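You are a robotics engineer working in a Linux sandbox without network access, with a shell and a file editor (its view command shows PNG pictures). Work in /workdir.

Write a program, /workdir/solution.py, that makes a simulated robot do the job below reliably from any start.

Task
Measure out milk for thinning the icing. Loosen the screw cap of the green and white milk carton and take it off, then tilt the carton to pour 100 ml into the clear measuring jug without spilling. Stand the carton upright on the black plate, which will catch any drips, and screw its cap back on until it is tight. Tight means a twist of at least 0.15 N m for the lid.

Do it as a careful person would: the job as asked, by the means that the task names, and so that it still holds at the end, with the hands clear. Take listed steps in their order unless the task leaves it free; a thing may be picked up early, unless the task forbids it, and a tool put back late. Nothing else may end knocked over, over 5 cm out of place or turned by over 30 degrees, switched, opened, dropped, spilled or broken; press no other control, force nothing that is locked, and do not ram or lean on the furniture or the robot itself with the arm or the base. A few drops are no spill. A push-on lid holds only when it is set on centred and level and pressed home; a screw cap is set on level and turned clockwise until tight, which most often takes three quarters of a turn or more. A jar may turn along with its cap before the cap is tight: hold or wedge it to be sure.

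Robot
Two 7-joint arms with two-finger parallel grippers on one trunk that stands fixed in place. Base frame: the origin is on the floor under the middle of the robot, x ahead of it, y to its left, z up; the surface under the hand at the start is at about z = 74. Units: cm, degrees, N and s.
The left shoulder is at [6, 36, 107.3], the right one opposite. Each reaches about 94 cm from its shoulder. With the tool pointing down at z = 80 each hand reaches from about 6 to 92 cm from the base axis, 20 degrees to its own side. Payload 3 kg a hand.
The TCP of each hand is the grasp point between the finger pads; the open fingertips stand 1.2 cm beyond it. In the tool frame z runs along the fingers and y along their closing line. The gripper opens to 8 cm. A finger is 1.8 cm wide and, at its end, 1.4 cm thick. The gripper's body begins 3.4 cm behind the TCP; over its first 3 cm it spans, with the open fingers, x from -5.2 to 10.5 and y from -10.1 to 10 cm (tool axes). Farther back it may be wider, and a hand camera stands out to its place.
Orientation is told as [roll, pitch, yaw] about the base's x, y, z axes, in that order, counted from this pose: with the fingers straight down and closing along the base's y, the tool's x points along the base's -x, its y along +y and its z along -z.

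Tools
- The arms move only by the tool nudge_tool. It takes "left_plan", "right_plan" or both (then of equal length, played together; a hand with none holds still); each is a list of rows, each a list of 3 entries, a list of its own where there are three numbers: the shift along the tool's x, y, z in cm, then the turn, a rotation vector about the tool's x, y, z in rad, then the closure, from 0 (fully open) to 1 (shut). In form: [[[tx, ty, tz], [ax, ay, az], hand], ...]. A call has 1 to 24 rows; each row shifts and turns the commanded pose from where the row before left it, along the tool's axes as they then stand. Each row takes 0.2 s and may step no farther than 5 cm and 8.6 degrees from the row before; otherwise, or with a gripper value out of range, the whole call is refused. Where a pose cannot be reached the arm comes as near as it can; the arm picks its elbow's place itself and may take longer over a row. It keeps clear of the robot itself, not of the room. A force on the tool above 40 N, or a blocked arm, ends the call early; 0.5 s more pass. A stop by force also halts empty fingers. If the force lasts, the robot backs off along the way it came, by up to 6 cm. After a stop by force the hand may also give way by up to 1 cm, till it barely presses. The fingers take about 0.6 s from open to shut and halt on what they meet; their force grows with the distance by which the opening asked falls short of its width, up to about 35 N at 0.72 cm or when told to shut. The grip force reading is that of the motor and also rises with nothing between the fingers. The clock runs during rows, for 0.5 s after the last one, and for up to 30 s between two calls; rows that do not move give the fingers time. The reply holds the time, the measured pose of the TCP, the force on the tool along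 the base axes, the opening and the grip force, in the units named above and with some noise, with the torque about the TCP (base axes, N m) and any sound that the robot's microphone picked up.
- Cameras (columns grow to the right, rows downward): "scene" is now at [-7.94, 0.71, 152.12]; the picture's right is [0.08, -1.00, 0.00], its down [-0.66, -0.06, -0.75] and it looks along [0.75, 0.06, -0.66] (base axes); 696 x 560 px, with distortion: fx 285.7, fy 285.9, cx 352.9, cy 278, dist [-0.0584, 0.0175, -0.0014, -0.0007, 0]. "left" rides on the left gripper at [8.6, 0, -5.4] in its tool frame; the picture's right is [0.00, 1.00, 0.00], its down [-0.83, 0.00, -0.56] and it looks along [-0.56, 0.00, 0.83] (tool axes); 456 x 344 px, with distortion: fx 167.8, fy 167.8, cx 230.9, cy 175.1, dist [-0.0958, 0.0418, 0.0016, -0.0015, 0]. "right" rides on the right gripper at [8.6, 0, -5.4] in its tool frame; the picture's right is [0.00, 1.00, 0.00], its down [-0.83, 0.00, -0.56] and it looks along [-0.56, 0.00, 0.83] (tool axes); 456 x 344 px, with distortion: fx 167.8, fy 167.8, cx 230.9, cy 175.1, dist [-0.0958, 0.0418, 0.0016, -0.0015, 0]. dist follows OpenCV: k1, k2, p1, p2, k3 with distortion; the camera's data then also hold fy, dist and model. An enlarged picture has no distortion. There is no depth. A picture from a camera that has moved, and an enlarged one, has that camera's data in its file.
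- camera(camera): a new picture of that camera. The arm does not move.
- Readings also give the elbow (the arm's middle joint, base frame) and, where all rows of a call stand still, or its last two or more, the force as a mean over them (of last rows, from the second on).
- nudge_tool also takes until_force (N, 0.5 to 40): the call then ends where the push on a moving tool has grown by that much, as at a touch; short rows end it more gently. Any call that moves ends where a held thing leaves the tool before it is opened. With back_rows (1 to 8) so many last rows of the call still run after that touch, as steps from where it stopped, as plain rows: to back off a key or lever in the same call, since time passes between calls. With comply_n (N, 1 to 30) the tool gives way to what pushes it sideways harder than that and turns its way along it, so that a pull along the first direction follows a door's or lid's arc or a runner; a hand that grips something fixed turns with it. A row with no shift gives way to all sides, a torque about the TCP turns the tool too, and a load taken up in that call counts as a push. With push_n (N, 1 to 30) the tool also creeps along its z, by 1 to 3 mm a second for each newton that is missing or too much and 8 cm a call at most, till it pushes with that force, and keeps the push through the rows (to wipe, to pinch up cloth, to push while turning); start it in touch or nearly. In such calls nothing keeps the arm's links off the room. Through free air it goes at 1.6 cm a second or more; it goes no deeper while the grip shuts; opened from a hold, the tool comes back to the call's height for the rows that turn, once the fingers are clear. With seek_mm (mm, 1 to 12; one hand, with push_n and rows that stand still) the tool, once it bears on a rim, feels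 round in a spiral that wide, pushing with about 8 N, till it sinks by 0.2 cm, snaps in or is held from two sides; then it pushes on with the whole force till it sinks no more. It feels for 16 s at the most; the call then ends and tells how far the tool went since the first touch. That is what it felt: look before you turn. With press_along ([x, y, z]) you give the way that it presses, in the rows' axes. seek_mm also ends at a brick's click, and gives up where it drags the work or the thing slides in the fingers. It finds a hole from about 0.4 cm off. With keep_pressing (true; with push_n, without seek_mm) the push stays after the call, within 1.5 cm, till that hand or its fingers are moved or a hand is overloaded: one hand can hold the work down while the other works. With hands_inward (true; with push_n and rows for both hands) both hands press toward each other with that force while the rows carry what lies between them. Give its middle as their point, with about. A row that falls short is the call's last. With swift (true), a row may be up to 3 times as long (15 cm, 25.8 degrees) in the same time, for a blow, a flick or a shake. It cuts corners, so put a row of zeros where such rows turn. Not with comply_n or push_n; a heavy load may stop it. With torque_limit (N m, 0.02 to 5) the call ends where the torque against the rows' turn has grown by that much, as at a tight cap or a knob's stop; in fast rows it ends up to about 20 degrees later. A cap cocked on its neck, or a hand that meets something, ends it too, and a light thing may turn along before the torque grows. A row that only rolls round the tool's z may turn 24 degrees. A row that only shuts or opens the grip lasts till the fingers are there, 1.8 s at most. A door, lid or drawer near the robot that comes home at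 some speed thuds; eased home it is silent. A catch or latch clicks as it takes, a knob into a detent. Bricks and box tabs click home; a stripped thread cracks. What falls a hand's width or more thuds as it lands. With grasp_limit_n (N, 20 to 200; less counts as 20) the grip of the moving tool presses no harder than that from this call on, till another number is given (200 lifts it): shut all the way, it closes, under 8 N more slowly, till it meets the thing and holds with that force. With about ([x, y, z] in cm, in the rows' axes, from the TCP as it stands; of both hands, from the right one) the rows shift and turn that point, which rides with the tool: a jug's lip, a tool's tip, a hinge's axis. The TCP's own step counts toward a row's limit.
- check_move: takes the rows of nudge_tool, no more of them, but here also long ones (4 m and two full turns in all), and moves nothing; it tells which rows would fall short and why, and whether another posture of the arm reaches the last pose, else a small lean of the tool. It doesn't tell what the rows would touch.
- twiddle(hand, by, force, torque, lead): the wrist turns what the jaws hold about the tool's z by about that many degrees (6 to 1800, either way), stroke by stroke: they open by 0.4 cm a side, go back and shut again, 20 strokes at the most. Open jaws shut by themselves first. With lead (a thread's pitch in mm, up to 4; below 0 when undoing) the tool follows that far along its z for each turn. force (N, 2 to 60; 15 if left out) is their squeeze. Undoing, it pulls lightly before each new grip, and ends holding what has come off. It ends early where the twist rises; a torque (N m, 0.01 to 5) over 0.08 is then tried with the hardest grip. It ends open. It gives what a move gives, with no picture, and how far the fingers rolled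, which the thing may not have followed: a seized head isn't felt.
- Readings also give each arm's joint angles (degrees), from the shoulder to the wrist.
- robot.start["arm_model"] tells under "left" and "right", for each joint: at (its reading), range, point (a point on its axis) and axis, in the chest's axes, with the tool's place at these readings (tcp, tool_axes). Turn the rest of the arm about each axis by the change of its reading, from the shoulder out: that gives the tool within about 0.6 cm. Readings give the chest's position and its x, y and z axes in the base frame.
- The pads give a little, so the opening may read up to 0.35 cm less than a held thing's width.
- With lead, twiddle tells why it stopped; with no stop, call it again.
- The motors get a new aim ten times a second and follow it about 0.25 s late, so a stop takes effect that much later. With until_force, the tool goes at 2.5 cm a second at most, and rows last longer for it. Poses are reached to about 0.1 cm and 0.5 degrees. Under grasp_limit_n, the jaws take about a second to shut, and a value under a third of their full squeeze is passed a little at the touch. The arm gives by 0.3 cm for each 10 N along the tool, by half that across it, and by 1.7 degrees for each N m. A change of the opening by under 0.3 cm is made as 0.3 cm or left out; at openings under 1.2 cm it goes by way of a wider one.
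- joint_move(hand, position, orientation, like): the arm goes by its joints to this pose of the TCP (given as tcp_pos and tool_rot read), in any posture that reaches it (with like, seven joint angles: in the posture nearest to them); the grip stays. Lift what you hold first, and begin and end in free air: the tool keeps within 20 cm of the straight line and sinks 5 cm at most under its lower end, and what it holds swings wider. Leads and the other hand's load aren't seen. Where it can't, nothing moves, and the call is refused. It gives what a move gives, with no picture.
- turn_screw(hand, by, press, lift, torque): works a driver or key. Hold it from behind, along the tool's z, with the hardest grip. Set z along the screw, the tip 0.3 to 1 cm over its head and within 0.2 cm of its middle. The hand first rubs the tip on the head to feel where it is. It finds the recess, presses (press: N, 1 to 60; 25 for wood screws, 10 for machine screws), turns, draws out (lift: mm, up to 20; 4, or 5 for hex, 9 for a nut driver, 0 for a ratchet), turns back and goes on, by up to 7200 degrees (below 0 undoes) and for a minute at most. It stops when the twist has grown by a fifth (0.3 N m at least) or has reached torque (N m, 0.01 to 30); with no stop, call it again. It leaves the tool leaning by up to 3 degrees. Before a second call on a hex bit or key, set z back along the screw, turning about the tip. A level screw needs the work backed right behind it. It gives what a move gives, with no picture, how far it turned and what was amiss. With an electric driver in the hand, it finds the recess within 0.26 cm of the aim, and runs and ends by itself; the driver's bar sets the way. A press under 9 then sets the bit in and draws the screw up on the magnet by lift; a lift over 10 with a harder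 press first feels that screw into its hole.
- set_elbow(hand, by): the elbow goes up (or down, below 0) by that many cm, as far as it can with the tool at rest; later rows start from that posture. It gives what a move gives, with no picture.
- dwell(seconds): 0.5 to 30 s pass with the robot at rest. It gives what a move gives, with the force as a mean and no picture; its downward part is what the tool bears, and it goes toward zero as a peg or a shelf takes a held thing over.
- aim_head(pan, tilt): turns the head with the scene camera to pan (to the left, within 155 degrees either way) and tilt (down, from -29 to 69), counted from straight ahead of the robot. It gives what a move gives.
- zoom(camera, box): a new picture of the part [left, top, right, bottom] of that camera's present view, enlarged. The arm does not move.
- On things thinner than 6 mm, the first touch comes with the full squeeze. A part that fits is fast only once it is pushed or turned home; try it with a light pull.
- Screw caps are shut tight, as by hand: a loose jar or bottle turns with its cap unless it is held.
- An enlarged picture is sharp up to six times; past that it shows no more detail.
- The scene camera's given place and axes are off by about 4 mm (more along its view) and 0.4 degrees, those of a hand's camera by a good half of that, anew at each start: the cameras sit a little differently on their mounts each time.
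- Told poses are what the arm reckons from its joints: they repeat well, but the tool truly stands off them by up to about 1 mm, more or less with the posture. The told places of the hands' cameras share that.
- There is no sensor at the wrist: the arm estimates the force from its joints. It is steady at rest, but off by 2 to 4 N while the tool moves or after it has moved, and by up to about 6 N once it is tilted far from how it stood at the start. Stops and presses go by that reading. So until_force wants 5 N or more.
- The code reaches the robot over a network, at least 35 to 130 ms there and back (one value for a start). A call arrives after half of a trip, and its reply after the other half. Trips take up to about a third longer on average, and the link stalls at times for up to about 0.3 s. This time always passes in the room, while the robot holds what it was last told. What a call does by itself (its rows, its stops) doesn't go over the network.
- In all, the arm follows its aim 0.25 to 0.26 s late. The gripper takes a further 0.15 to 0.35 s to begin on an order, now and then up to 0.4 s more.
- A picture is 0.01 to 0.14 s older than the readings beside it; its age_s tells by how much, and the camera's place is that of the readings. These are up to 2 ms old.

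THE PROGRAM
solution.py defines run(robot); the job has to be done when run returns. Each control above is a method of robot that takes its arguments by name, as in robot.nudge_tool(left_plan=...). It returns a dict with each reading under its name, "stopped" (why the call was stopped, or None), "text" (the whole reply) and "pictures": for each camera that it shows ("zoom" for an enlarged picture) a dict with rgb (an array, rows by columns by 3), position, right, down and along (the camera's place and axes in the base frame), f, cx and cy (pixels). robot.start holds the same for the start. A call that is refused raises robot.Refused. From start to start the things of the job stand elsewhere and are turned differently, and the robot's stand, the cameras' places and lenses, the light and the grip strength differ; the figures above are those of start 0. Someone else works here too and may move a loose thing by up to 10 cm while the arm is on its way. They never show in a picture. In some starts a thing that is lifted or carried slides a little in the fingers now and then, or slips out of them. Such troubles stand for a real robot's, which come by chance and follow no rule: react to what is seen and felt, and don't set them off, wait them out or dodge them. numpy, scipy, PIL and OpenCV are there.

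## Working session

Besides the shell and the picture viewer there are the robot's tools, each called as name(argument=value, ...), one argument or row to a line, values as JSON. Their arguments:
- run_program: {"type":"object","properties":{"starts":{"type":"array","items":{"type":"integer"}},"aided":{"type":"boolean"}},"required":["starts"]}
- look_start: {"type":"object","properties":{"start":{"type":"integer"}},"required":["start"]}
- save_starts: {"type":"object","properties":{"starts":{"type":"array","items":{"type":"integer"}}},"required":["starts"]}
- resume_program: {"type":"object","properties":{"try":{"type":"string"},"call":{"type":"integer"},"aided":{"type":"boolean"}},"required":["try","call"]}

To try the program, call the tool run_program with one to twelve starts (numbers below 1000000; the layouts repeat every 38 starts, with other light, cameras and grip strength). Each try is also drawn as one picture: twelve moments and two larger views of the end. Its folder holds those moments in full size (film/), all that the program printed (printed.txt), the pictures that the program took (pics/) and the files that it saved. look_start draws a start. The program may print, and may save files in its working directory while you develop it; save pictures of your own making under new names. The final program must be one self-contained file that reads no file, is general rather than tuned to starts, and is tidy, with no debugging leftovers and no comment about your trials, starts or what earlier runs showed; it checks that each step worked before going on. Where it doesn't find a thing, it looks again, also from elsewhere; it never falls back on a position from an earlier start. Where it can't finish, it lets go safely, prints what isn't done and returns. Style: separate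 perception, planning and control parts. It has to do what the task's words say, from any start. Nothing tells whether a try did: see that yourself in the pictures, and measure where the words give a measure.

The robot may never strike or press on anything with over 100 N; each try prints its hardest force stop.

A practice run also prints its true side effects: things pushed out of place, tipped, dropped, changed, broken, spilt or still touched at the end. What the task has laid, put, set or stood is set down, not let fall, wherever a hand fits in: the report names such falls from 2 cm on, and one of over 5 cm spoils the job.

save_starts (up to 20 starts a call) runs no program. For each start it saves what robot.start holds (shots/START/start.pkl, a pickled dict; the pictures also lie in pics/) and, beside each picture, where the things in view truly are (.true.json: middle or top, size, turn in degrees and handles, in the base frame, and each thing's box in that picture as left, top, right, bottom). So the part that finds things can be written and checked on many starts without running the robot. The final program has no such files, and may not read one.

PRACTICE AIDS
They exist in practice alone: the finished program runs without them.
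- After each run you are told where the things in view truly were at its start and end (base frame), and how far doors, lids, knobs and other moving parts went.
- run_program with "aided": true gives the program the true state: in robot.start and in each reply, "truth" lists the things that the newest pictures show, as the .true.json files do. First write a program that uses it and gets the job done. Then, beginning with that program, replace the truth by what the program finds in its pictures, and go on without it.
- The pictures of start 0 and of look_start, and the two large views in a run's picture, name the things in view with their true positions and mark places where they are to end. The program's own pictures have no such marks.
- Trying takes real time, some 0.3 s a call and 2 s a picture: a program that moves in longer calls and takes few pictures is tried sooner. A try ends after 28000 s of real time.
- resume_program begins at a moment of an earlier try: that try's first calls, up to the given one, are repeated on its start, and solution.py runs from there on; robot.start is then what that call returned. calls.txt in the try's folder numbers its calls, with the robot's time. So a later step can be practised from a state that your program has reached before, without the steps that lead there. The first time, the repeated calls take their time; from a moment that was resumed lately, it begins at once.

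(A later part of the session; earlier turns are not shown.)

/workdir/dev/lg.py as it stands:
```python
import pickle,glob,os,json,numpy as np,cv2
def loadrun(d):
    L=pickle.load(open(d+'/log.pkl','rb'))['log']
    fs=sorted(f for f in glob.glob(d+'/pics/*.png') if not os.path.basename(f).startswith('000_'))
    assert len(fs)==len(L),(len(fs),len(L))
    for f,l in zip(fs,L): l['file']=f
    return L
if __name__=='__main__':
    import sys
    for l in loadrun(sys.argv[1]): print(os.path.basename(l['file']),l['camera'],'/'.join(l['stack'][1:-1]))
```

```bash
cd /workdir; cat src/a_head.py; sed -n 1,330p src/b_see.py
```

```text
"""Measure 100 ml of milk from a screw-cap carton into a clear jug, then stand the
carton on the black plate and screw its cap back on.

The right hand holds and tilts the carton. The left hand works the cap, which waits on
the table during the pour, and its camera reads the level in the jug.
Units are cm, degrees, N and ml; a pose is a 4 x 4 matrix in the base frame.
"""
import copy
import itertools
from dataclasses import dataclass
from functools import cached_property

import cv2
import numpy as np
from scipy.ndimage import gaussian_filter1d, map_coordinates, maximum_filter1d
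from scipy.optimize import least_squares, minimize
from scipy.spatial.transform import Rotation

# ------------------------------------------------------------------ the things
TARGET_ML = 100.0
TABLE = 74.0
WORK_AREA = ((40.0, 92.0), (-62.0, 36.0))      # x and y range that is searched
WORK_CORNERS = np.array(list(itertools.product(*WORK_AREA, (TABLE, TABLE + 24))))

CARTON_HALF, CARTON_TOP = 3.45, 22.1           # heights count from the carton's foot
FACE_HALF = 3.22                               # of a face, up to its rounded edges
FLANGE_HEIGHT, FLANGE_RADIUS = 22.2, 1.6       # the white ring round the neck
LIP_HEIGHT, LIP_RADIUS = 23.3, 1.1
CAP_TOP, CAP_RADIUS, CAP_HEIGHT = 23.6, 1.35, 1.1
NECK_SHUT, NECK_BARE = 0.32, 1.18              # the white that shows over the flange, with and without the cap
CAP_PROFILE = ((1.33, -0.55), (1.33, 0.4), (1.2, 0.55))        # radius and height from its middle
CARTON_BALLS = np.array([(0, 0, z, 4.9) for z in (3, 7, 11, 15, 19.5)])

JUG_HEIGHT, JUG_FOOT_RADIUS, JUG_FLARE = 14.5, 5.07, 0.063
JUG_FLOOR, JUG_FLOOR_RADIUS = 0.27, 4.79
HANDLE_REACH, HANDLE_HALF_WIDTH, SPOUT_REACH = 10.4, 1.1, 6.9
HANDLE_LINE = np.array([(6.6, 13.7), (7.6, 13.7), (8.6, 13.6), (9.5, 13.0), (9.9, 12.0)]      # reach and height
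                       + [(9.5 + 0.035 * height, height) for height in range(11, 3, -1)])

PLATE_RADIUS, PLATE_RIM, PLATE_FLOOR = 9.9, 2.0, 0.6


class Trouble(Exception):
    """A step has not worked and can't be mended."""


# -------------------------------------------------------------------- geometry
X, Y, Z = np.eye(3)
FINGERS_DOWN = np.diag([-1.0, 1.0, -1.0])


def unit(v):
    return v / np.linalg.norm(v, axis=-1, keepdims=True)


def wrap(angle, period=360.0):
    return (angle + period / 2) % period - period / 2


def heading_of(v):
    return float(np.degrees(np.arctan2(v[1], v[0])))


def towards(heading):
    """Level unit vectors at the given headings."""
    a = np.radians(heading)
    return np.stack([np.cos(a), np.sin(a), np.zeros_like(a)], -1)


def at_height(xy, z):
    return np.array([xy[0], xy[1], z], float)


def turn(axis, angle):
    """Rotation matrix about a unit axis."""
    x, y, z = axis
    c, s = np.cos(np.radians(angle)), np.sin(np.radians(angle))
    k = 1 - c
    return np.array([[c + x * x * k, x * y * k - z * s, x * z * k + y * s],
                     [y * x * k + z * s, c + y * y * k, y * z * k - x * s],
                     [z * x * k - y * s, z * y * k + x * s, c + z * z * k]])


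def rotation_vector(rotation):
    return Rotation.from_matrix(rotation).as_rotvec()


def roll_pitch_yaw(rotation):
    """Angles about the fixed x, y and z axes; with a pitch of 90 degrees any yaw will do."""
    yaw = heading_of(rotation[:, 0])
    rest = turn(Z, -yaw) @ rotation
    return [heading_of((rest[1, 1], -rest[1, 2])), heading_of((rest[0, 0], -rest[2, 0])), yaw]


def pose(place, rotation=np.eye(3)):
    matrix = np.eye(4)
    matrix[:3, :3], matrix[:3, 3] = rotation, place
    return matrix


def place_of(matrix):
    return matrix[:3, 3]


def shifted(matrix, shift):
    return pose(place_of(matrix) + shift, matrix[:3, :3])


def carry(matrix, points):
    """Points given in a pose's own axes, in the frame of that pose."""
    return np.asarray(points) @ matrix[:3, :3].T + place_of(matrix)


def blend(start, end, part):
    """The pose that part of the way from start to end."""
    spin = Rotation.from_rotvec(part * rotation_vector(start[:3, :3].T @ end[:3, :3])).as_matrix()
    return pose(place_of(start) + part * (place_of(end) - place_of(start)), start[:3, :3] @ spin)


def separation(start, end):
    """The distance and the angle between two poses."""
    spin = rotation_vector(start[:3, :3].T @ end[:3, :3])
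    return float(np.linalg.norm(place_of(end) - place_of(start))), float(np.degrees(np.linalg.norm(spin)))


def between(start, end, step, swing):
    """Poses from start (left out) to end, at most step cm and swing degrees apart."""
    distance, angle = separation(start, end)
    count = max(1, int(np.ceil(max(distance / step, angle / swing))))
    return [blend(start, end, (i + 1) / count) for i in range(count)]


def ring(centre, radius, headings):
    return centre + np.asarray(radius)[..., None] * towards(np.asarray(headings, float))


def box_surface(low, high, spacing):
    """Points that cover the faces of a box."""
    axes = [np.linspace(a, b, int(np.ceil((b - a) / spacing)) + 1) for a, b in zip(low, high)]
    points = np.stack(np.meshgrid(*axes), -1).reshape(-1, 3)
    return points[(np.isclose(points, low) | np.isclose(points, high)).any(1)]


def box_distance(points, low, high):
    out = np.maximum(np.asarray(low) - points, points - np.asarray(high))
    return np.linalg.norm(np.maximum(out, 0), axis=-1) + np.minimum(out.max(-1), 0)


def jug_radius(height):
    return JUG_FOOT_RADIUS + JUG_FLARE * height


@dataclass
class Carton:
    """The carton standing upright; yaw is the heading of one of its faces."""
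    foot: np.ndarray
    yaw: float

    def distance(self, points):
        local = (points - self.foot) @ turn(Z, self.yaw)
        return box_distance(local, (-CARTON_HALF, -CARTON_HALF, 0), (CARTON_HALF, CARTON_HALF, CAP_TOP))

    def balls(self):
        return CARTON_BALLS + np.r_[self.foot, 0]


@dataclass
class Jug:
    """foot is the middle of the jug's round base, handle the heading of its handle."""
    foot: np.ndarray
    handle: float

    def distance(self, points):
        local = (points - self.foot) @ turn(Z, self.handle)
        side = np.hypot(local[..., 0], local[..., 1]) - jug_radius(np.clip(local[..., 2], 0, JUG_HEIGHT))
        over = local[..., 2] - JUG_HEIGHT
        body = np.hypot(np.maximum(side, 0), np.maximum(over, 0)) + np.minimum(np.maximum(side, over), 0)
        handle = box_distance(local, (0, -HANDLE_HALF_WIDTH, 3), (HANDLE_REACH, HANDLE_HALF_WIDTH, JUG_HEIGHT - 0.3))
        spout = box_distance(local, (-SPOUT_REACH, -0.8, JUG_HEIGHT - 1.5), (0, 0.8, JUG_HEIGHT))
        return np.minimum(body, np.minimum(handle, spout))

    def balls(self):
        return np.array([(*self.foot + height * Z, jug_radius(height) + 1.2) for height in (2.0, 7.0, 12.0)])


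@dataclass
class Plate:
    foot: np.ndarray

    def distance(self, points):
        local = points - self.foot
        side, over = np.hypot(local[..., 0], local[..., 1]) - PLATE_RADIUS, local[..., 2] - PLATE_RIM
        return np.hypot(np.maximum(side, 0), np.maximum(over, 0)) + np.minimum(np.maximum(side, over), 0)


FALL, SCORE, PARTS = [0], [0], []  # DBG
# ================================================================== PERCEPTION
CAMERA_PLACE = np.array([8.6, 0.0, -5.4])      # a hand's camera in the tool's axes
CAMERA_LEAN = 34.2                             # of its line of sight toward the fingers
GRID = 0.5                                     # spacing of the places that a search tries
MAY_MOVE = 14.0                                # a thing is sought this far from its last place
CIRCLE = np.arange(0.0, 360.0, 5.0)


def hidden(eye, points, balls):
    """Which points lie behind one of the balls (x, y, z, radius) as seen from eye."""
    rays = np.reshape(points, (-1, 3)) - eye
    lengths = np.linalg.norm(rays, axis=1)
    centres = balls[:, :3] - eye
    along = (rays / lengths[:, None]) @ centres.T
    beside = (centres ** 2).sum(1) - along ** 2
    covered = (beside < balls[:, 3] ** 2) & (along > 0) & (along < lengths[:, None])
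    return covered.any(1).reshape(np.shape(points)[:-1])


class View:
    """A picture and the camera that took it; blocked lists balls that may hide things in it."""

    def __init__(self, picture, blocked=None):
        self.rgb = np.asarray(picture["rgb"], np.float32)
        self.eye = np.array(picture["position"], float)
        self.axes = np.array([picture[name] for name in ("right", "down", "along")], float).T
        self.focal = np.array([picture["f"], picture.get("fy", picture["f"])], float)
        self.middle = np.array([picture["cx"], picture["cy"]], float)
        self.lens = picture.get("dist")
        self.size = np.array(self.rgb.shape[1::-1])
        self.blocked = np.zeros((0, 4)) if blocked is None else blocked

    def project(self, points):
        local = (np.asarray(points) - self.eye) @ self.axes
        flat = np.clip(local[..., :2] / np.maximum(local[..., 2:], 0.1), -2.5, 2.5)
        if self.lens is not None:
            k1, k2, p1, p2, k3 = self.lens
            x, y = flat[..., 0], flat[..., 1]
            r2 = x * x + y * y
            gain = 1 + r2 * (k1 + r2 * (k2 + r2 * k3))
            flat = np.stack([x * gain + 2 * p1 * x * y + p2 * (r2 + 2 * x * x),
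                             y * gain + 2 * p2 * x * y + p1 * (r2 + 2 * y * y)], -1)
        return self.middle + self.focal * flat

    def frames(self, points):
        pixels = self.project(points)
        return ((pixels > 1) & (pixels < self.size - 2)).all(-1) & ((points - self.eye) @ self.axes[:, 2] > 0)

    def sees(self, points):
        return self.frames(points) & ~hidden(self.eye, points, self.blocked)

    def sample(self, layer, points):
        """The values of a layer (an image of the picture's size) where the points appear."""
        pixels = self.project(points)
        return map_coordinates(layer, [pixels[..., 1], pixels[..., 0]], order=1, mode="nearest")

    def blurred(self, layer, place, cm):
        """The layer blurred by so many cm of a thing at that place."""
        return cv2.GaussianBlur(layer, (0, 0), max(0.5, cm * self.focal[0] / np.linalg.norm(place - self.eye)))

    @cached_property
    def logs(self):
        """The colours' logarithms, less the cast of the bright parts."""
        logs = np.log(cv2.GaussianBlur(self.rgb, (0, 0), 0.6) + 6)
        grey = logs.mean(2, keepdims=True)
        bright = (logs.max(2) < np.log(256)) | (logs.max(2) <= np.percentile(logs.max(2), 20))
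        bright &= grey[..., 0] >= np.percentile(grey[bright], 65)
        return logs - np.median((logs - grey)[bright], axis=0)

    @cached_property
    def grey(self):
        return self.logs.mean(2)

    @cached_property
    def warmth(self):
        """Red over green: the jug's wall lowers it a little, milk raises it."""
        return self.logs[..., 0] - self.logs[..., 1]

    @cached_property
    def green(self):
        """From 0 for what isn't green to 1 for the green of the carton and its cap."""
        return np.clip((self.logs[..., 1] - self.logs[..., ::2].max(2) - 0.03) / 0.17, 0, 1)

    @cached_property
    def table_grey(self):
        points = search_grid(TABLE, None)[::4, ::4]
        seen = self.frames(points)
        return np.percentile(self.sample(self.grey, points[seen]) if seen.sum() > 30 else self.grey, 75)

    @cached_property
    def black(self):
        return np.clip((self.table_grey - self.logs.max(2) - 0.35) / 0.6, 0, 1)

    @cached_property
    def clear(self):
        """Falls where the table is seen through the jug's wall."""
        return self.grey + 2.5 * self.warmth


def search_grid(z, near):
    """Places on a level plane, over the work area or round the place near."""
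    (x0, x1), (y0, y1) = WORK_AREA if near is None else near[:2, None] + (-MAY_MOVE, MAY_MOVE)
    xs, ys = np.meshgrid(np.arange(x0, x1, GRID), np.arange(y0, y1, GRID), indexing="ij")
    return np.stack([xs, ys, np.full_like(xs, z)], -1)


def shifts_round(place, reach, step):
    """Level places round a given one, the nearest first."""
    shifts = np.array(list(itertools.product(np.arange(-reach, reach + step / 2, step), repeat=2)))
    return place[:2] + shifts[np.argsort(np.linalg.norm(shifts, axis=1))]


def best_of(cost, starts, size):
    """Local minima from several starts; the lowest."""
    fits = [minimize(cost, start, method="Nelder-Mead",
                     options=dict(initial_simplex=start + np.vstack([np.zeros(len(start)), np.diag(size)]),
                                  xatol=3e-3, fatol=1e-4)) for start in np.asarray(starts, float)]
    return min(fits, key=lambda fit: fit.fun)


def find_round(views, layer, grid, inside, outside):
    """The place of the grid where a layer is high within one band of radii and low within
    another, and the contrast there; weaker where little of the bands is in view."""
    reach = int(outside[1] / GRID) + 1
    offsets = np.mgrid[-reach:reach + 1, -reach:reach + 1] * GRID
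    margined = np.pad(grid, ((reach, reach), (reach, reach), (0, 0)), "reflect", reflect_type="odd")
    sums = np.zeros((2, 2, *margined.shape[:2]))
    for view in views:
        seen = view.sees(margined).astype(float)
        values = view.sample(view.blurred(getattr(view, layer), grid.mean((0, 1)), 0.15), margined)
        for band, (low, high) in enumerate((inside, outside)):
            kernel = (low <= np.hypot(*offsets)) & (np.hypot(*offsets) <= high)
            sums[band] += [cv2.filter2D(part, -1, kernel / kernel.sum()) for part in (values * seen, seen)]
    means = sums[:, 0] / np.maximum(sums[:, 1], 1e-3)
    contrast = ((means[0] - means[1]) * np.clip(sums[:, 1].min(0) / 0.4, 0, 1))[reach:-reach, reach:-reach]
    best = np.unravel_index(contrast.argmax(), contrast.shape)
    return grid[best], contrast[best]


def fit_edges(views, layer, edges, starts, size, blurs, limit=np.inf):
    """Fits an outline. edges(values, eye) gives points just inside and just outside of it,
    between which the layer should fall. Returns the values, the mean fall and the part in view."""
    for blur in blurs:
        parts = []
        for view in views:
            inner, outer = edges(starts[0], view.eye, blur)
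            seen = view.sees(inner) & view.sees(outer)
            if seen.mean() > 0.1:
                parts.append((view, view.blurred(layer(view), inner.mean(0), blur / 2), seen))
        if not parts:
            return starts[0], 0.0, 0.0

        def cost(values):
            falls = [np.subtract(*view.sample(image, np.array(edges(values, view.eye, blur))))[seen]
                     for view, image, seen in parts]
            return -np.clip(np.concatenate(falls), -limit, limit).mean()

        fit = best_of(cost, sorted(starts, key=cost)[:2], blur * np.array(size))
        starts = [fit.x]
    return fit.x, -fit.fun, max(seen.mean() for _, _, seen in parts)


def camera_offset(view, tool):
    """How far a hand's camera sits off its told place, in the tool's axes, by the outline of
    the dark pads of the open fingers."""
    corners = np.array([(0.75, 4.1, 1.03), (0.75, 5.0, 1.03), (0.75, 5.0, -0.4), (0.75, 4.0, -1.42)])
    sides = np.diff(corners, axis=0)
    points = (corners[:-1] + np.linspace(0.2, 0.8, 5)[:, None, None] * sides).reshape(-1, 3)
    out = np.tile(np.cross(X, unit(sides)), (5, 1))
    points, out = (np.vstack([half, half * (1, -1, 1)]) for half in (points, out))

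    def edges(offset, eye, gap):
        return carry(tool, points - offset - gap * out), carry(tool, points - offset + gap * out)

    starts = np.array(sorted(itertools.product((-0.4, 0, 0.4), repeat=3), key=np.linalg.norm))
    offset, fall, _ = fit_edges([view], lambda view: -view.rgb.mean(2) / 255, edges, starts, (1, 1, 1), (0.3, 0.08))
    FALL[0] = fall  # DBG
    return offset if fall > 0.05 and np.abs(offset).max() < 1.0 else np.zeros(3)


def bare_table(views, carton, plate):
    """A function that tells how much bare table lies round given places. Bare is what the first
    view that sees it shows even, bright and colourless, and what lies in the carton's shade.
    The inside of a pale dish looks alike, but no bare line leads there from the carton or the plate."""
    grid = search_grid(TABLE, None)
    bare, odd, seen = np.zeros((3, *grid.shape[:2]), bool)
    for view in views:
        slope = np.hypot(*np.gradient(cv2.GaussianBlur(view.grey, (0, 0), 0.8)))
        tint = np.abs(view.logs - view.grey[..., None]).max(2)
        plain = (slope < 0.025) & (tint < 0.05) & (view.grey > view.table_grey - 0.55)
        new = view.sees(grid) & ~seen
        bare |= new & (view.sample(plain.astype(float), grid) > 0.9)
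        odd |= new & (view.sample(((tint > 0.15) | (view.black > 0.9)).astype(float), grid) > 0.5)
        seen |= new
    front = np.flatnonzero(bare.mean(1) > 0.55).min(initial=len(bare))
    bare |= (carton.distance(grid + Z) < 7.0) & ~odd
    bare[:front] = False
    passable = (bare | (plate.distance(grid + Z) < 4.5) | (carton.distance(grid + Z) < 1.0)).astype(float)
    passable = cv2.medianBlur(passable.astype(np.float32), 3)
    gaps = GRID * cv2.distanceTransform(np.pad(bare, 1).astype(np.uint8), cv2.DIST_L2, 5)[1:-1, 1:-1]

    def read(layer, places):
        return map_coordinates(layer, np.moveaxis(places[..., :2] - grid[0, 0, :2], -1, 0) / GRID, order=1)

    def room(places):
        lines = np.array([np.linspace(thing.foot, places, 90) for thing in (carton, plate)])
        return read(gaps, places) * (read(passable, lines).min(1).max(0) > 0.5)

    return room


# ------------------------------------------------------------------ the carton
def find_carton(views, near=None):
    """By its green square top."""
    base = TABLE if near is None else near[2]
    top, contrast = find_round(views, "green", search_grid(base + CARTON_TOP, near), (1.9, 3.2), (5.2, 6.5))
    return fit_carton(views, Carton(at_height(top, base), 0.0)) if contrast > 0.3 else None


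def fit_carton(views, guess):
    def edges(values, eye, gap):
        out = towards(values[2] + np.repeat(np.arange(0, 360, 90), 10))
        middles = at_height(values, guess.foot[2] + CARTON_TOP - 0.1) + (CARTON_HALF - 0.1) * out
        along = np.tile(np.linspace(-2.9, 2.9, 10), 4)
        near = ((eye - middles) * out).sum(1) > 0          # there a green flap may hang between the corners
        points = middles + np.where(near, 2.9 * np.sign(along), along)[:, None] * np.cross(Z, out) - 0.4 * near[:, None] * Z
        return points - gap * out, points + gap * out

    starts = [np.r_[guess.foot[:2], yaw] for yaw in np.arange(0, 90, 7.5)]
    values, fall, seen = fit_edges(views, lambda view: view.green, edges, starts, (1, 1, 10), (0.6, 0.25))
    FALL[0] = fall  # DBG
    return Carton(at_height(values, guess.foot[2]), float(values[2])) if fall > 0.15 and seen > 0.6 else None


def fit_flange(view, foot):
    """The middle of the white ring round the neck, by the half of it that faces the camera."""
    def edges(values, eye, gap):
        middle = at_height(values, foot[2] + FLANGE_HEIGHT)
        headings = heading_of(eye - foot) + np.linspace(-105, 105, 36)
        return ring(middle, FLANGE_RADIUS - gap, headings), ring(middle, FLANGE_RADIUS + gap, headings)

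    values, fall, seen = fit_edges([view], lambda view: -view.green, edges, shifts_round(foot, 2.1, 0.15), (1, 1), (0.13, 0.07))
    return at_height(values, foot[2] + FLANGE_HEIGHT) if fall > 0.5 and seen > 0.8 else None


def fit_face(view, foot, heading, least):
    """The carton's foot by the upright edges of the face that the camera looks at; None if
    they aren't about where they should be, or show less clearly than least."""
    ahead, across = towards(heading), towards(heading + 90)
    aside, heights = np.arange(-7.5, 7.5, 0.04), np.linspace(-16, 0, 48) + min(view.eye[2] - foot[2] + 0.4, 21.0)
    width, fits = round(2 * FACE_HALF / 0.04), []
    for depth in np.arange(-3.5, 4.0, 0.1):
        face = foot + (depth - CARTON_HALF) * ahead + aside[:, None] * across + heights[:, None, None] * Z
        steps = gaussian_filter1d([view.sample(view.logs[..., colour], face) for colour in range(3)], 1.5, order=1)
        edge = np.minimum(np.abs(gaussian_filter1d(steps, 2.0, axis=1)).max(0) / 0.02, 1).mean(0)
        edge -= 0.5 * gaussian_filter1d(edge, 12)
        both = np.minimum(edge[width:], edge[:-width]) + 0.25 * (edge[width:] + edge[:-width])
        fits.append((both.max(), depth, aside[both.argmax()] + FACE_HALF))
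    score, depth, side = max(fits)
    FALL[0] = score  # DBG
    return foot + depth * ahead + side * across if score > least and abs(depth) < 2 and abs(side) < 1.3 else None


class SlideWatch:
    """Tells how far the held carton has slid down, by the print on the face before the camera."""
    STEP, GAPS = 0.05, np.arange(-0.2, 0.61, 0.1)
    HEIGHTS, SIDES = np.arange(2.9, 10.0, STEP), np.arange(-2.5, 2.5, STEP)    # in the tool's axes

    def __init__(self, view, tool, hold):
        self.hold = hold
        self.first = self.prints(view, tool, [0.0])[0]

    def prints(self, view, tool, gaps):
        """The ink on the face and where it can be seen, were the face farther off by each of the gaps."""
        paper = cv2.morphologyEx(view.grey, cv2.MORPH_CLOSE, np.ones((35, 35)))
        ink = np.maximum(np.clip((paper - view.grey - 0.08) / 0.4, 0, 1), view.green * (view.grey < paper.max() - 0.5))
        face = np.stack(np.broadcast_arrays(self.HEIGHTS[:, None], self.SIDES, self.hold[2, 3] - CARTON_HALF), -1)
        found = []
        for gap in gaps:
            points = carry(tool, face + gap * Z)
            across, down = np.moveaxis(view.project(points) / view.size, -1, 0)
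            too_near = (np.abs(across - 0.5) < 0.24) & (down < 0.48)       # the camera may not picture the face there
            found.append((cv2.GaussianBlur(view.sample(ink, points) * ~too_near, (0, 0), 0.15 / self.STEP),
                          view.frames(points) & ~too_near))
        return found

    def slide(self, view, tool):
        """In cm; None if it is too great to tell."""
        fits = []
        for gap, (ink, seen) in zip(self.GAPS, self.prints(view, tool, self.GAPS)):
            for rows in range(-10, 46, 2):
                then, known = (part[max(rows, 0):len(part) + min(rows, 0)] for part in self.first)
                now, shown = (part[max(-rows, 0):len(part) - max(rows, 0)] for part in (ink, seen))
                both = known & shown
                change = np.abs(now - then)[both].sum() / ((now + then + 0.06)[both].sum() + 1e-6)
                fits.append((change + 0.002 * abs(rows) + 0.02 * abs(gap), rows * self.STEP))
        change, slide = min(fits)
        FALL[0] = change  # DBG
        return slide if change < 0.3 and slide < 2.0 else None


# --------------------------------------------------------------------- the cap
def green_outlines(view):
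    """The outlines, in pixels, of the green patches; glare may have bleached their middles."""
    outlines = []
    for least in (0.17, 0.11):
        mask = (cv2.GaussianBlur(view.logs[..., 1] - view.logs[..., ::2].max(2), (0, 0), 0.5) > least).astype(np.uint8)
        outlines += cv2.findContours(mask, cv2.RETR_EXTERNAL, cv2.CHAIN_APPROX_NONE)[0]
    return [outline[:, 0].astype(float) for outline in outlines
            if cv2.contourArea(outline) > max(30, 0.5 * cv2.contourArea(cv2.convexHull(outline)))]


def cap_sized(view, outline, place):
    """Whether an outline is about where and as large as the cap would show at that place."""
    scale = view.focal[0] / ((place - view.eye) @ view.axes[:, 2])
    off = np.linalg.norm(outline.mean(0) - view.project(place))
    return 0 <= off < 2 * scale and 1.8 * scale < np.ptp(outline, axis=0).max() < 4.5 * scale


def fit_cap(view, outline, placed, start):
    """Fits the cap's silhouette; placed(values) is its pose, with z toward its closed end.
    Returns the misfit in cm and the values."""
    directions = towards(np.arange(0.0, 360.0, 15.0))[:, :2].T
    extent = (outline @ directions).max(0) + 0.3
    rims = np.vstack([ring(height * Z, radius, CIRCLE) for radius, height in CAP_PROFILE])

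    def misfits(values):
        cap = placed(values)
        return ((view.project(carry(cap, rims)) @ directions).max(0) - extent) * np.linalg.norm(place_of(cap) - view.eye)
```

```bash
cd /workdir; sed -n 331,520p src/b_see.py; cat runs/025_start126/printed.txt | cut -c1-220 | sed 's/  */ /g' | sed -n 121,175p; cat dev/env.py; cat dev/q13.py
```

```text
    fit = least_squares(lambda values: misfits(values) / view.focal[0], start, loss="soft_l1", f_scale=0.05, x_scale="jac")
    return float(np.sqrt(np.mean(fit.fun ** 2))), fit.x


def cap_like(view, near):
    """The green patches of the cap's size: each one's outline and its place on the table."""
    grid = search_grid(TABLE + CAP_HEIGHT / 2, near).reshape(-1, 3)
    pixels = view.project(grid)
    for outline in green_outlines(view):
        place = grid[np.linalg.norm(pixels - outline.mean(0), axis=1).argmin()]
        if cap_sized(view, outline, place):
            yield outline, place


def find_cap(view, near, ground):
    """The pose of what looks most like the cap, lying flat or on its edge; ground(place) is
    the height of what it would lie on."""
    def flat(values):
        return pose(at_height(values, ground(values) + CAP_HEIGHT / 2))

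    def on_edge(values):
        return pose(at_height(values, ground(values) + CAP_RADIUS), turn(Z, values[2]) @ turn(Y, 90))

    found = []
    for outline, place in cap_like(view, near):
        tries = [(flat, place[:2], 0.0)] + [(on_edge, np.r_[place[:2], heading], 0.015) for heading in range(0, 360, 60)]
        for placed, start, doubt in tries:
            misfit, values = fit_cap(view, outline, placed, start)
            found.append((misfit + doubt, placed(values)))
    misfit, cap = min(found, key=lambda fit: fit[0], default=(np.inf, None))
    FALL[:] = [misfit]  # DBG
    return cap if misfit < 0.17 else None


def cap_in_hand(view, tool):
    """The middle of the held cap in the tool's axes, and its lean; None if it isn't seen there."""
    def placed(values):
        return tool @ pose(values[:3], turn(Y, 180 + values[3]))

    fits = [fit_cap(view, outline, placed, (0, 0, 0.7, 0))
            for outline in green_outlines(view) if cap_sized(view, outline, place_of(tool))]
    misfit, values = min(fits, key=lambda fit: max(fit[0], 0.05), default=(np.inf, None))
    FALL[0] = misfit  # DBG
    return (values[:3], values[3]) if misfit < 0.1 else None


def neck_shown(view, flange):
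    """How much white neck shows between the flange and the cap, at the most."""
    heights = np.arange(0.0, 1.2, 0.01)
    headings = heading_of(view.eye - flange) + np.linspace(-50, 50, 21)
    green = view.sample(view.green, ring(flange + heights[:, None, None] * Z, CAP_RADIUS, headings))
    return float(np.percentile((green < 0.5).sum(0), 85) * 0.01)


# ------------------------------------------------------------------- the plate
def find_plate(views, near=None):
    rim, contrast = find_round(views, "black", search_grid(TABLE + PLATE_RIM, near), (7.5, 9.4), (10.6, 12.0))
    return fit_plate(views, Plate(at_height(rim, TABLE))) if contrast > 0.4 else None


def fit_plate(views, guess):
    """By the outline of what is black, and then by the sharp edge within it, since the plate's shadow is as dark."""
    def edges(values, eye, gap):
        rim = at_height(values, TABLE + PLATE_RIM)
        return ring(rim, PLATE_RADIUS - gap, CIRCLE), ring(rim, PLATE_RADIUS + gap, CIRCLE)

    values, fall, seen = fit_edges(views, lambda view: view.black, edges, [guess.foot[:2]], (1, 1), (0.7, 0.3))
    if fall < 0.3 or seen < 0.3:
        return None
    values = fit_edges(views, lambda view: -view.grey, edges, shifts_round(values, 2.4, 0.3), (1, 1), (0.2,), 0.3)[0]
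    return Plate(at_height(values, TABLE))


# --------------------------------------------------------------------- the jug
def jug_outline(feet, eye, gap):
    """Points just inside and just outside of the outline of a jug at each of the feet: the near
    half of its base, the far half of its rim and its two sides."""
    sight = eye - feet
    facing = np.degrees(np.arctan2(sight[..., 1], sight[..., 0]))[..., None]
    grazing = (JUG_FOOT_RADIUS + JUG_FLARE * sight[..., 2]) / np.maximum(np.hypot(sight[..., 0], sight[..., 1]), 1.0)
    side = np.degrees(np.arccos(np.minimum(grazing, 0.8)))[..., None]
    wall, base, rim = np.linspace(1.5, 13, 7), np.linspace(-0.9, 0.9, 10), np.linspace(-0.95, 0.95, 16)
    headings = facing + np.concatenate([side + 0 * wall, -side + 0 * wall, side * base, 180 + (180 - side) * rim], -1)
    heights = np.r_[wall, wall, 0 * base + 0.1, 0 * rim + JUG_HEIGHT]
    centres = feet[..., None, :] + heights[:, None] * Z
    return ring(centres, jug_radius(heights) - gap, headings), ring(centres, jug_radius(heights) + gap, headings)


def wall_like(fall):
    """From 0 to 1 for a fall of the size that the jug's wall makes; less for others."""
    return np.interp(fall, (-0.1, 0.0, 0.12, 0.5, 0.9), (-0.7, 0.0, 1.0, 1.0, 0.2))


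def find_jug(views, near=None):
    """By the faint shade and tint that its wall lays over the table."""
    feet = search_grid(TABLE, near)[::2, ::2]
    total, weight = np.zeros((2, *feet.shape[:2]))
    for view in views:
        inner, outer = jug_outline(feet, view.eye, 0.7)
        clear = view.blurred(view.clear, feet.mean((0, 1)), 0.3)
        seen = view.sees((inner + outer) / 2) & (view.sample(view.black, outer) < 0.5)
        total += (wall_like(view.sample(clear, outer) - view.sample(clear, inner)) * seen).mean(-1)
        weight += seen.mean(-1)
    contrast = total / np.maximum(weight, 0.7 * len(views))
    best = np.unravel_index(contrast.argmax(), contrast.shape)
    FALL[:] = contrast[best], contrast[np.linalg.norm(feet - feet[best], axis=-1) > 6].max()  # DBG
    return Jug(feet[best], 0.0) if contrast[best] > 0.62 else None


def fit_jug(views, guess):
    def edges(values, eye, gap):
        return jug_outline(at_height(values, TABLE), eye, gap)

    def foot_in(views):
        values, fall, seen = fit_edges(views, lambda view: -view.clear, edges, [guess.foot[:2]], (1, 1), (0.5, 0.22), 0.2)
        return at_height(values, TABLE) if fall > 0.06 and seen > 0.5 else None

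    foot, headings = foot_in(views), np.arange(0.0, 360.0, 2.0)
    if foot is None:
        return None
    score = np.zeros(len(headings))
    for view in views:
        own = foot_in([view])
        shown = handle_score(view, foot if own is None or np.linalg.norm(own - foot) > 1.5 else own, headings)
        score += maximum_filter1d(shown, 5, mode="wrap") + shown / 4
    SCORE[0] = score  # DBG
    return Jug(foot, float(wrap(headings[score.argmax()])))


def handle_score(view, foot, headings):
    """How well a band like the handle shows at each heading, and the red scale a quarter turn from it."""
    out, across = towards(headings)[:, None], towards(headings + 90)[:, None]
    line = foot + HANDLE_LINE[:, :1] * out + HANDLE_LINE[:, 1:] * Z
    along = np.gradient(line, axis=1)
    aside, thick = unit(np.cross(along, line - view.eye)), unit(np.cross(along, across))
    half = np.hypot(HANDLE_HALF_WIDTH * (aside * across).sum(-1), 0.45 * (aside * thick).sum(-1))[..., None]
    clear = view.blurred(view.clear, foot, 0.1)
    falls = [view.sample(clear, line + side * (half + 0.35) * aside) - view.sample(clear, line + side * (half - 0.25) * aside)
             for side in (1, -1)]
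    band = (np.minimum(*wall_like(falls)).clip(-0.1) * view.sees(line)).mean(1)
    heights = np.linspace(1.5, 12.5, 110)
    scale = ring(foot + heights[:, None] * Z, jug_radius(heights), headings[:, None] - 85)
    warmth = view.blurred(view.warmth, foot, 0.04)
    red = view.sample(warmth, scale) - gaussian_filter1d(view.sample(warmth, scale), 4, axis=1)
    marks = (np.clip(red / 0.03 - 0.3, 0, 1) * view.sees(scale)).mean(1)
    PARTS.append((band, gaussian_filter1d(marks, 5, mode="wrap")))  # DBG
    return band + 2 * gaussian_filter1d(marks, 5, mode="wrap")


class LevelGauge:
    """Reads the milk in the jug from a low side view, against a picture from before the pour."""
    DEPTHS = np.arange(-0.8, 3.0, 0.02)

    def __init__(self, view, jug):
        self.facing = heading_of(view.eye - jug.foot)
        ways = np.array([towards(self.facing + 90), Z])

        def cost(shift):
            return -self.base_contrast(view, jug.foot + shift @ ways)

        shifts = np.array(list(itertools.product(np.arange(-1.5, 1.51, 0.1), np.arange(-0.7, 1.11, 0.06))))
        fit = best_of(cost, sorted(shifts, key=cost)[:3], (0.1, 0.05))
        self.foot, self.contrast = jug.foot + fit.x @ ways, -fit.fun      # the foot as this camera has it
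        depths = self.DEPTHS[:, None]
        self.far_wall = ring(self.foot + (JUG_FLOOR + depths[..., None]) * Z, JUG_FLOOR_RADIUS + JUG_FLARE * depths,
                             self.facing + np.linspace(130, 230, 120))
        self.empty = [view.sample(layer, self.far_wall) for layer in (view.warmth, view.grey)]

    def base_contrast(self, view, foot):
        """How well the dark line round the jug's floor and its two sides show for a jug at foot."""
        def shade(height, radius, headings):
            return view.sample(view.grey, ring(foot + np.asarray(height)[..., None] * Z, radius, self.facing + headings))

        near, sides, heights = np.linspace(-75, 75, 50), np.array([-83, 83]), np.linspace(0.6, 3.4, 12)[:, None]
        floor = shade(0.2, JUG_FLOOR_RADIUS + 0.06, near) - shade(0.34, JUG_FLOOR_RADIUS - 0.04, near)
        walls = shade(heights, jug_radius(heights) + 0.08, sides) - shade(heights, jug_radius(heights) - 0.37, sides)
        return float(floor.mean() + 0.7 * walls.mean())

    def read(self, view):
        """The milk's volume in ml, from the depth up to which it hides the far wall."""
        warmer, brighter = (view.sample(layer, self.far_wall) - empty
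                            for layer, empty in zip((view.warmth, view.grey), self.empty))
        milk = np.where(brighter - np.median(brighter) > 0.4, 0.025, np.clip(warmer, -0.07, 0.07)).mean(1)
        broad, fine = (-gaussian_filter1d(milk, width, order=1) * 2.5 * width for width in (11, 4))
        level = self.DEPTHS[broad.argmax()]
        if broad.max() < 0.008:
            return 0.0
        depth = max(0.0, self.DEPTHS[np.where(np.abs(self.DEPTHS - level) < 0.15, fine, -1).argmax()] - 0.02)
        return float(np.pi * depth * (JUG_FLOOR_RADIUS + JUG_FLARE * depth / 2) ** 2)
 218.7 read 0.0 ml tilt 83.51 Fz -9.4
 220.3 read 42.1 ml tilt 83.51 Fz -9.27
 222.1 read 0.0 ml tilt 83.51 Fz -9.2
 223.8 read 0.0 ml tilt 83.51 Fz -9.14
 nudge_tool 225.4 right [71.88, -18.89, 93.02] q [ 43 32 -21 120 -139 60 74] F [1.7, 5.0, -9.5] M [0.01, -0.13, -0.82] o 6.84 
 225.4 check_hold foot [-8.5 -0. 0. ] change 0.00 tilt 84.5 TRUE milk [71.4, -21.8] y-11 t84 z[88.8, 98.0]
 227.1 read 0.0 ml tilt 84.52 Fz -9.44
 228.8 read 0.0 ml tilt 84.52 Fz -9.33
 nudge_tool 230.4 right [71.86, -18.95, 93.23] q [ 43 31 -21 120 -139 60 75] F [1.2, 5.3, -9.1] M [0.12, -0.12, -0.81] o 6.84 
 230.4 check_hold foot [-8.5 -0. 0. ] change 0.00 tilt 85.5 TRUE milk [71.4, -21.9] y-11 t86 z[89.1, 97.8]
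 232.1 read 0.0 ml tilt 85.54 Fz -8.82
 233.8 read 0.0 ml tilt 85.54 Fz -8.68
!! meter_out Trouble("milk leaves the carton but doesn't show in the jug")
Not done: pour 100 ml, stand the carton on the plate, screw the cap on tight (milk leaves the carton but doesn't show in the jug)
 nudge_tool 238.1 right [72.87, -13.4, 87.5] q [ 52 44 -26 110 -130 57 17] F [1.8, 4.5, -7.4] M [-0.06, -0.03, -0.8] o 6.84 
 nudge_tool 240.6 right [73.3, -11.33, 86.98] q [ 55 48 -29 107 -126 56 -9] F [2.2, 5.0, -8.9] M [-0.13, -0.07, -0.85] o 6.84 
 nudge_tool 241.8 right [73.83, -8.31, 87.01] q [ 55 49 -28 103 -123 55 -13] F [1.3, 4.8, -8.1] M [-0.25, -0.09, -0.72] o 6.84 
 nudge_tool 244.2 left [59.04, 7.01, 114.11] q [ 25 -4 -3 124 68 44 -98] F [0.9, 0.4, -2.5] M [-0.06, 0.02, -0.16] o 7.99 
 joint_move 246.7 left [33.04, 50.03, 119.97] q [-23 -47 -3 140 -2 86 -25] F [0.8, -0.9, -2.9] M [0.24, 0.14, -0.13] o 7.99 
 246.7 check_hold foot [-8.5 -0. 0. ] change 0.00 tilt 0.0 TRUE milk [73.8, -8.3] y-10 t0 z[78.4, 101.8]
 246.7 pour_with_gauge side 1 heading -26 detour 0.0
 nudge_tool 250.3 right [68.03, -1.54, 86.97] q [ 62 48 -25 105 -114 60 -18] F [2.3, 4.4, -8.2] M [-0.17, -0.06, -0.73] o 6.84 
 250.3 check_hold foot [-8.5 -0. 0. ] change 0.00 tilt 0.0 TRUE milk [68.0, -1.5] y-11 t0 z[78.4, 101.7]
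 250.3 check_hold foot [-8.5 -0. 0. ] change 0.00 tilt 0.0 TRUE milk [68.0, -1.5] y-11 t0 z[78.4, 101.7]
 nudge_tool 251.2 right [68.03, -1.42, 87.03] q [ 62 48 -25 105 -114 60 -18] F [1.2, 4.2, -8.3] M [-0.19, -0.07, -0.83] o 6.84 
 nudge_tool 254.2 right [68.04, -1.47, 82.57] q [ 61 54 -23 102 -113 62 -16] F [2.3, 5.4, -5.9] M [-0.13, -0.28, -0.85] o 6.84 ["stopped in row 9 (right hand): the force on the tool changed by as much as was a
 nudge_tool 255.8 right [67.94, -1.49, 82.55] q [ 61 54 -23 102 -113 62 -16] F [1.58, 5.48, -1.41] M [-0.11, -0.31, -0.75] o 7.96 
 255.8 set_down Carton(foot=array([68. , -1.5, 74. ]), yaw=np.float64(-10.92421852715448)) TRUE milk [68.1, -1.4] y-11 t0 z[74.0, 97.3]
 nudge_tool 256.9 right [67.94, -1.48, 82.56] q [ 61 54 -23 102 -113 62 -16] F [1.28, 5.32, -0.26] M [-0.12, -0.35, -0.74] o 7.96 
 nudge_tool 260.3 right [58.72, 0.32, 82.61] q [ 69 47 -20 114 -109 69 -14] F [1.7, 5.6, -0.1] M [-0.14, -0.08, -1.02] o 7.96 
 nudge_tool 262.9 right [58.57, 0.29, 113.92] q [ 71 6 -24 124 -110 64 -46] F [1.8, 4.6, -0.4] M [-0.17, -0.13, -0.86] o 7.96 
 262.9 shift_carton 
 262.9 let_go 
 
END ['pour 100 ml', 'stand the carton on the plate', 'screw the cap on tight'] 0 ml at 85.5 262.9
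import sys; sys.path.insert(0,'/workdir/dev')
for _f in ('a_head','b_see','c_plan'): exec(compile(open('/workdir/src/%s.py'%_f).read(),_f,'exec'))
from lg import loadrun
import json,glob,os,time,pickle
np.set_printoptions(precision=2,suppress=True,linewidth=220)
def V(l,blocked=True,fix=True):
    c=json.load(open(l['file'][:-4]+'.json')); c['rgb']=cv2.imread(l['file'])[:,:,::-1]
    v=View(c,l['blocked'] if blocked else None); h=l['camera']
    if h!='scene' and fix: v.eye=v.eye+l['tools'][h][:3,:3]@OFF(l)
    return v
_OFF={}
def OFF(l):
    d=os.path.dirname(l['file']); h=l['camera']
    if (d,h) not in _OFF:
        k=[k for k in loadrun(os.path.dirname(d)) if k['camera']==h and k['kind']=='camera'][0]
        _OFF[d,h]=camera_offset(V(k,False,False),k['tools'][h])
    return _OFF[d,h]
def TJ(l): j=l['truth']['measuring jug']; return Jug(at_height(j['centre'],74)-1.75*towards(j['yaw']),j['yaw'])
def TC(l): c=l['truth']['milk carton']; return Carton(at_height(c['centre'],c['foot_top_z'][0]),c['yaw'])
def TP(l): return Plate(at_height(l['truth']['side plate']['centre'],74))
def drawn(v,curves=(),S=2,col=(255,0,0),text=None):
    im=cv2.resize(v.rgb.astype(np.uint8),None,fx=S,fy=S,interpolation=cv2.INTER_CUBIC)
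    for Xs in curves:
        for u,w in (v.project(np.reshape(Xs,(-1,3)))+0.5)*S-0.5:
            if abs(u)<1e4 and abs(w)<1e4: cv2.circle(im,(int(round(u)),int(round(w))),1,col,-1)
    im=im[:,:,::-1].copy()
    if text: cv2.putText(im,text,(4,16),0,.5,(0,0,255),1)
    return im
def sheet(ims,cols,out='/workdir/tmp/m1.png',H=None):
    if H: ims=[cv2.resize(i,None,fx=H/i.shape[0],fy=H/i.shape[0],interpolation=cv2.INTER_AREA) for i in ims]
    h,w=max(i.shape[0] for i in ims),max(i.shape[1] for i in ims); o=np.zeros((h*(-(-len(ims)//cols)),w*cols,3),np.uint8)
    for k,i in enumerate(ims): o[k//cols*h:k//cols*h+i.shape[0],k%cols*w:k%cols*w+i.shape[1]]=i if i.ndim==3 else i[...,None]
    cv2.imwrite(out,o)
def RUNS(pat='01[2-9]'): return sorted(d for d in glob.glob('/workdir/runs/%s_start*'%pat) if os.path.exists(d+'/log.pkl'))
from env import *
import sys
d='/workdir/runs/'+sys.argv[1]; a,b=float(sys.argv[2]),float(sys.argv[3]); cam=sys.argv[4] if len(sys.argv)>4 else ''
ims=[drawn(V(l),[],1,text='%s %.0f'%(l['camera'],l['t'])) for l in loadrun(d) if a<l['t']<b and cam in l['camera']]
print(len(ims)); sheet(ims[:16],4,H=280)
```

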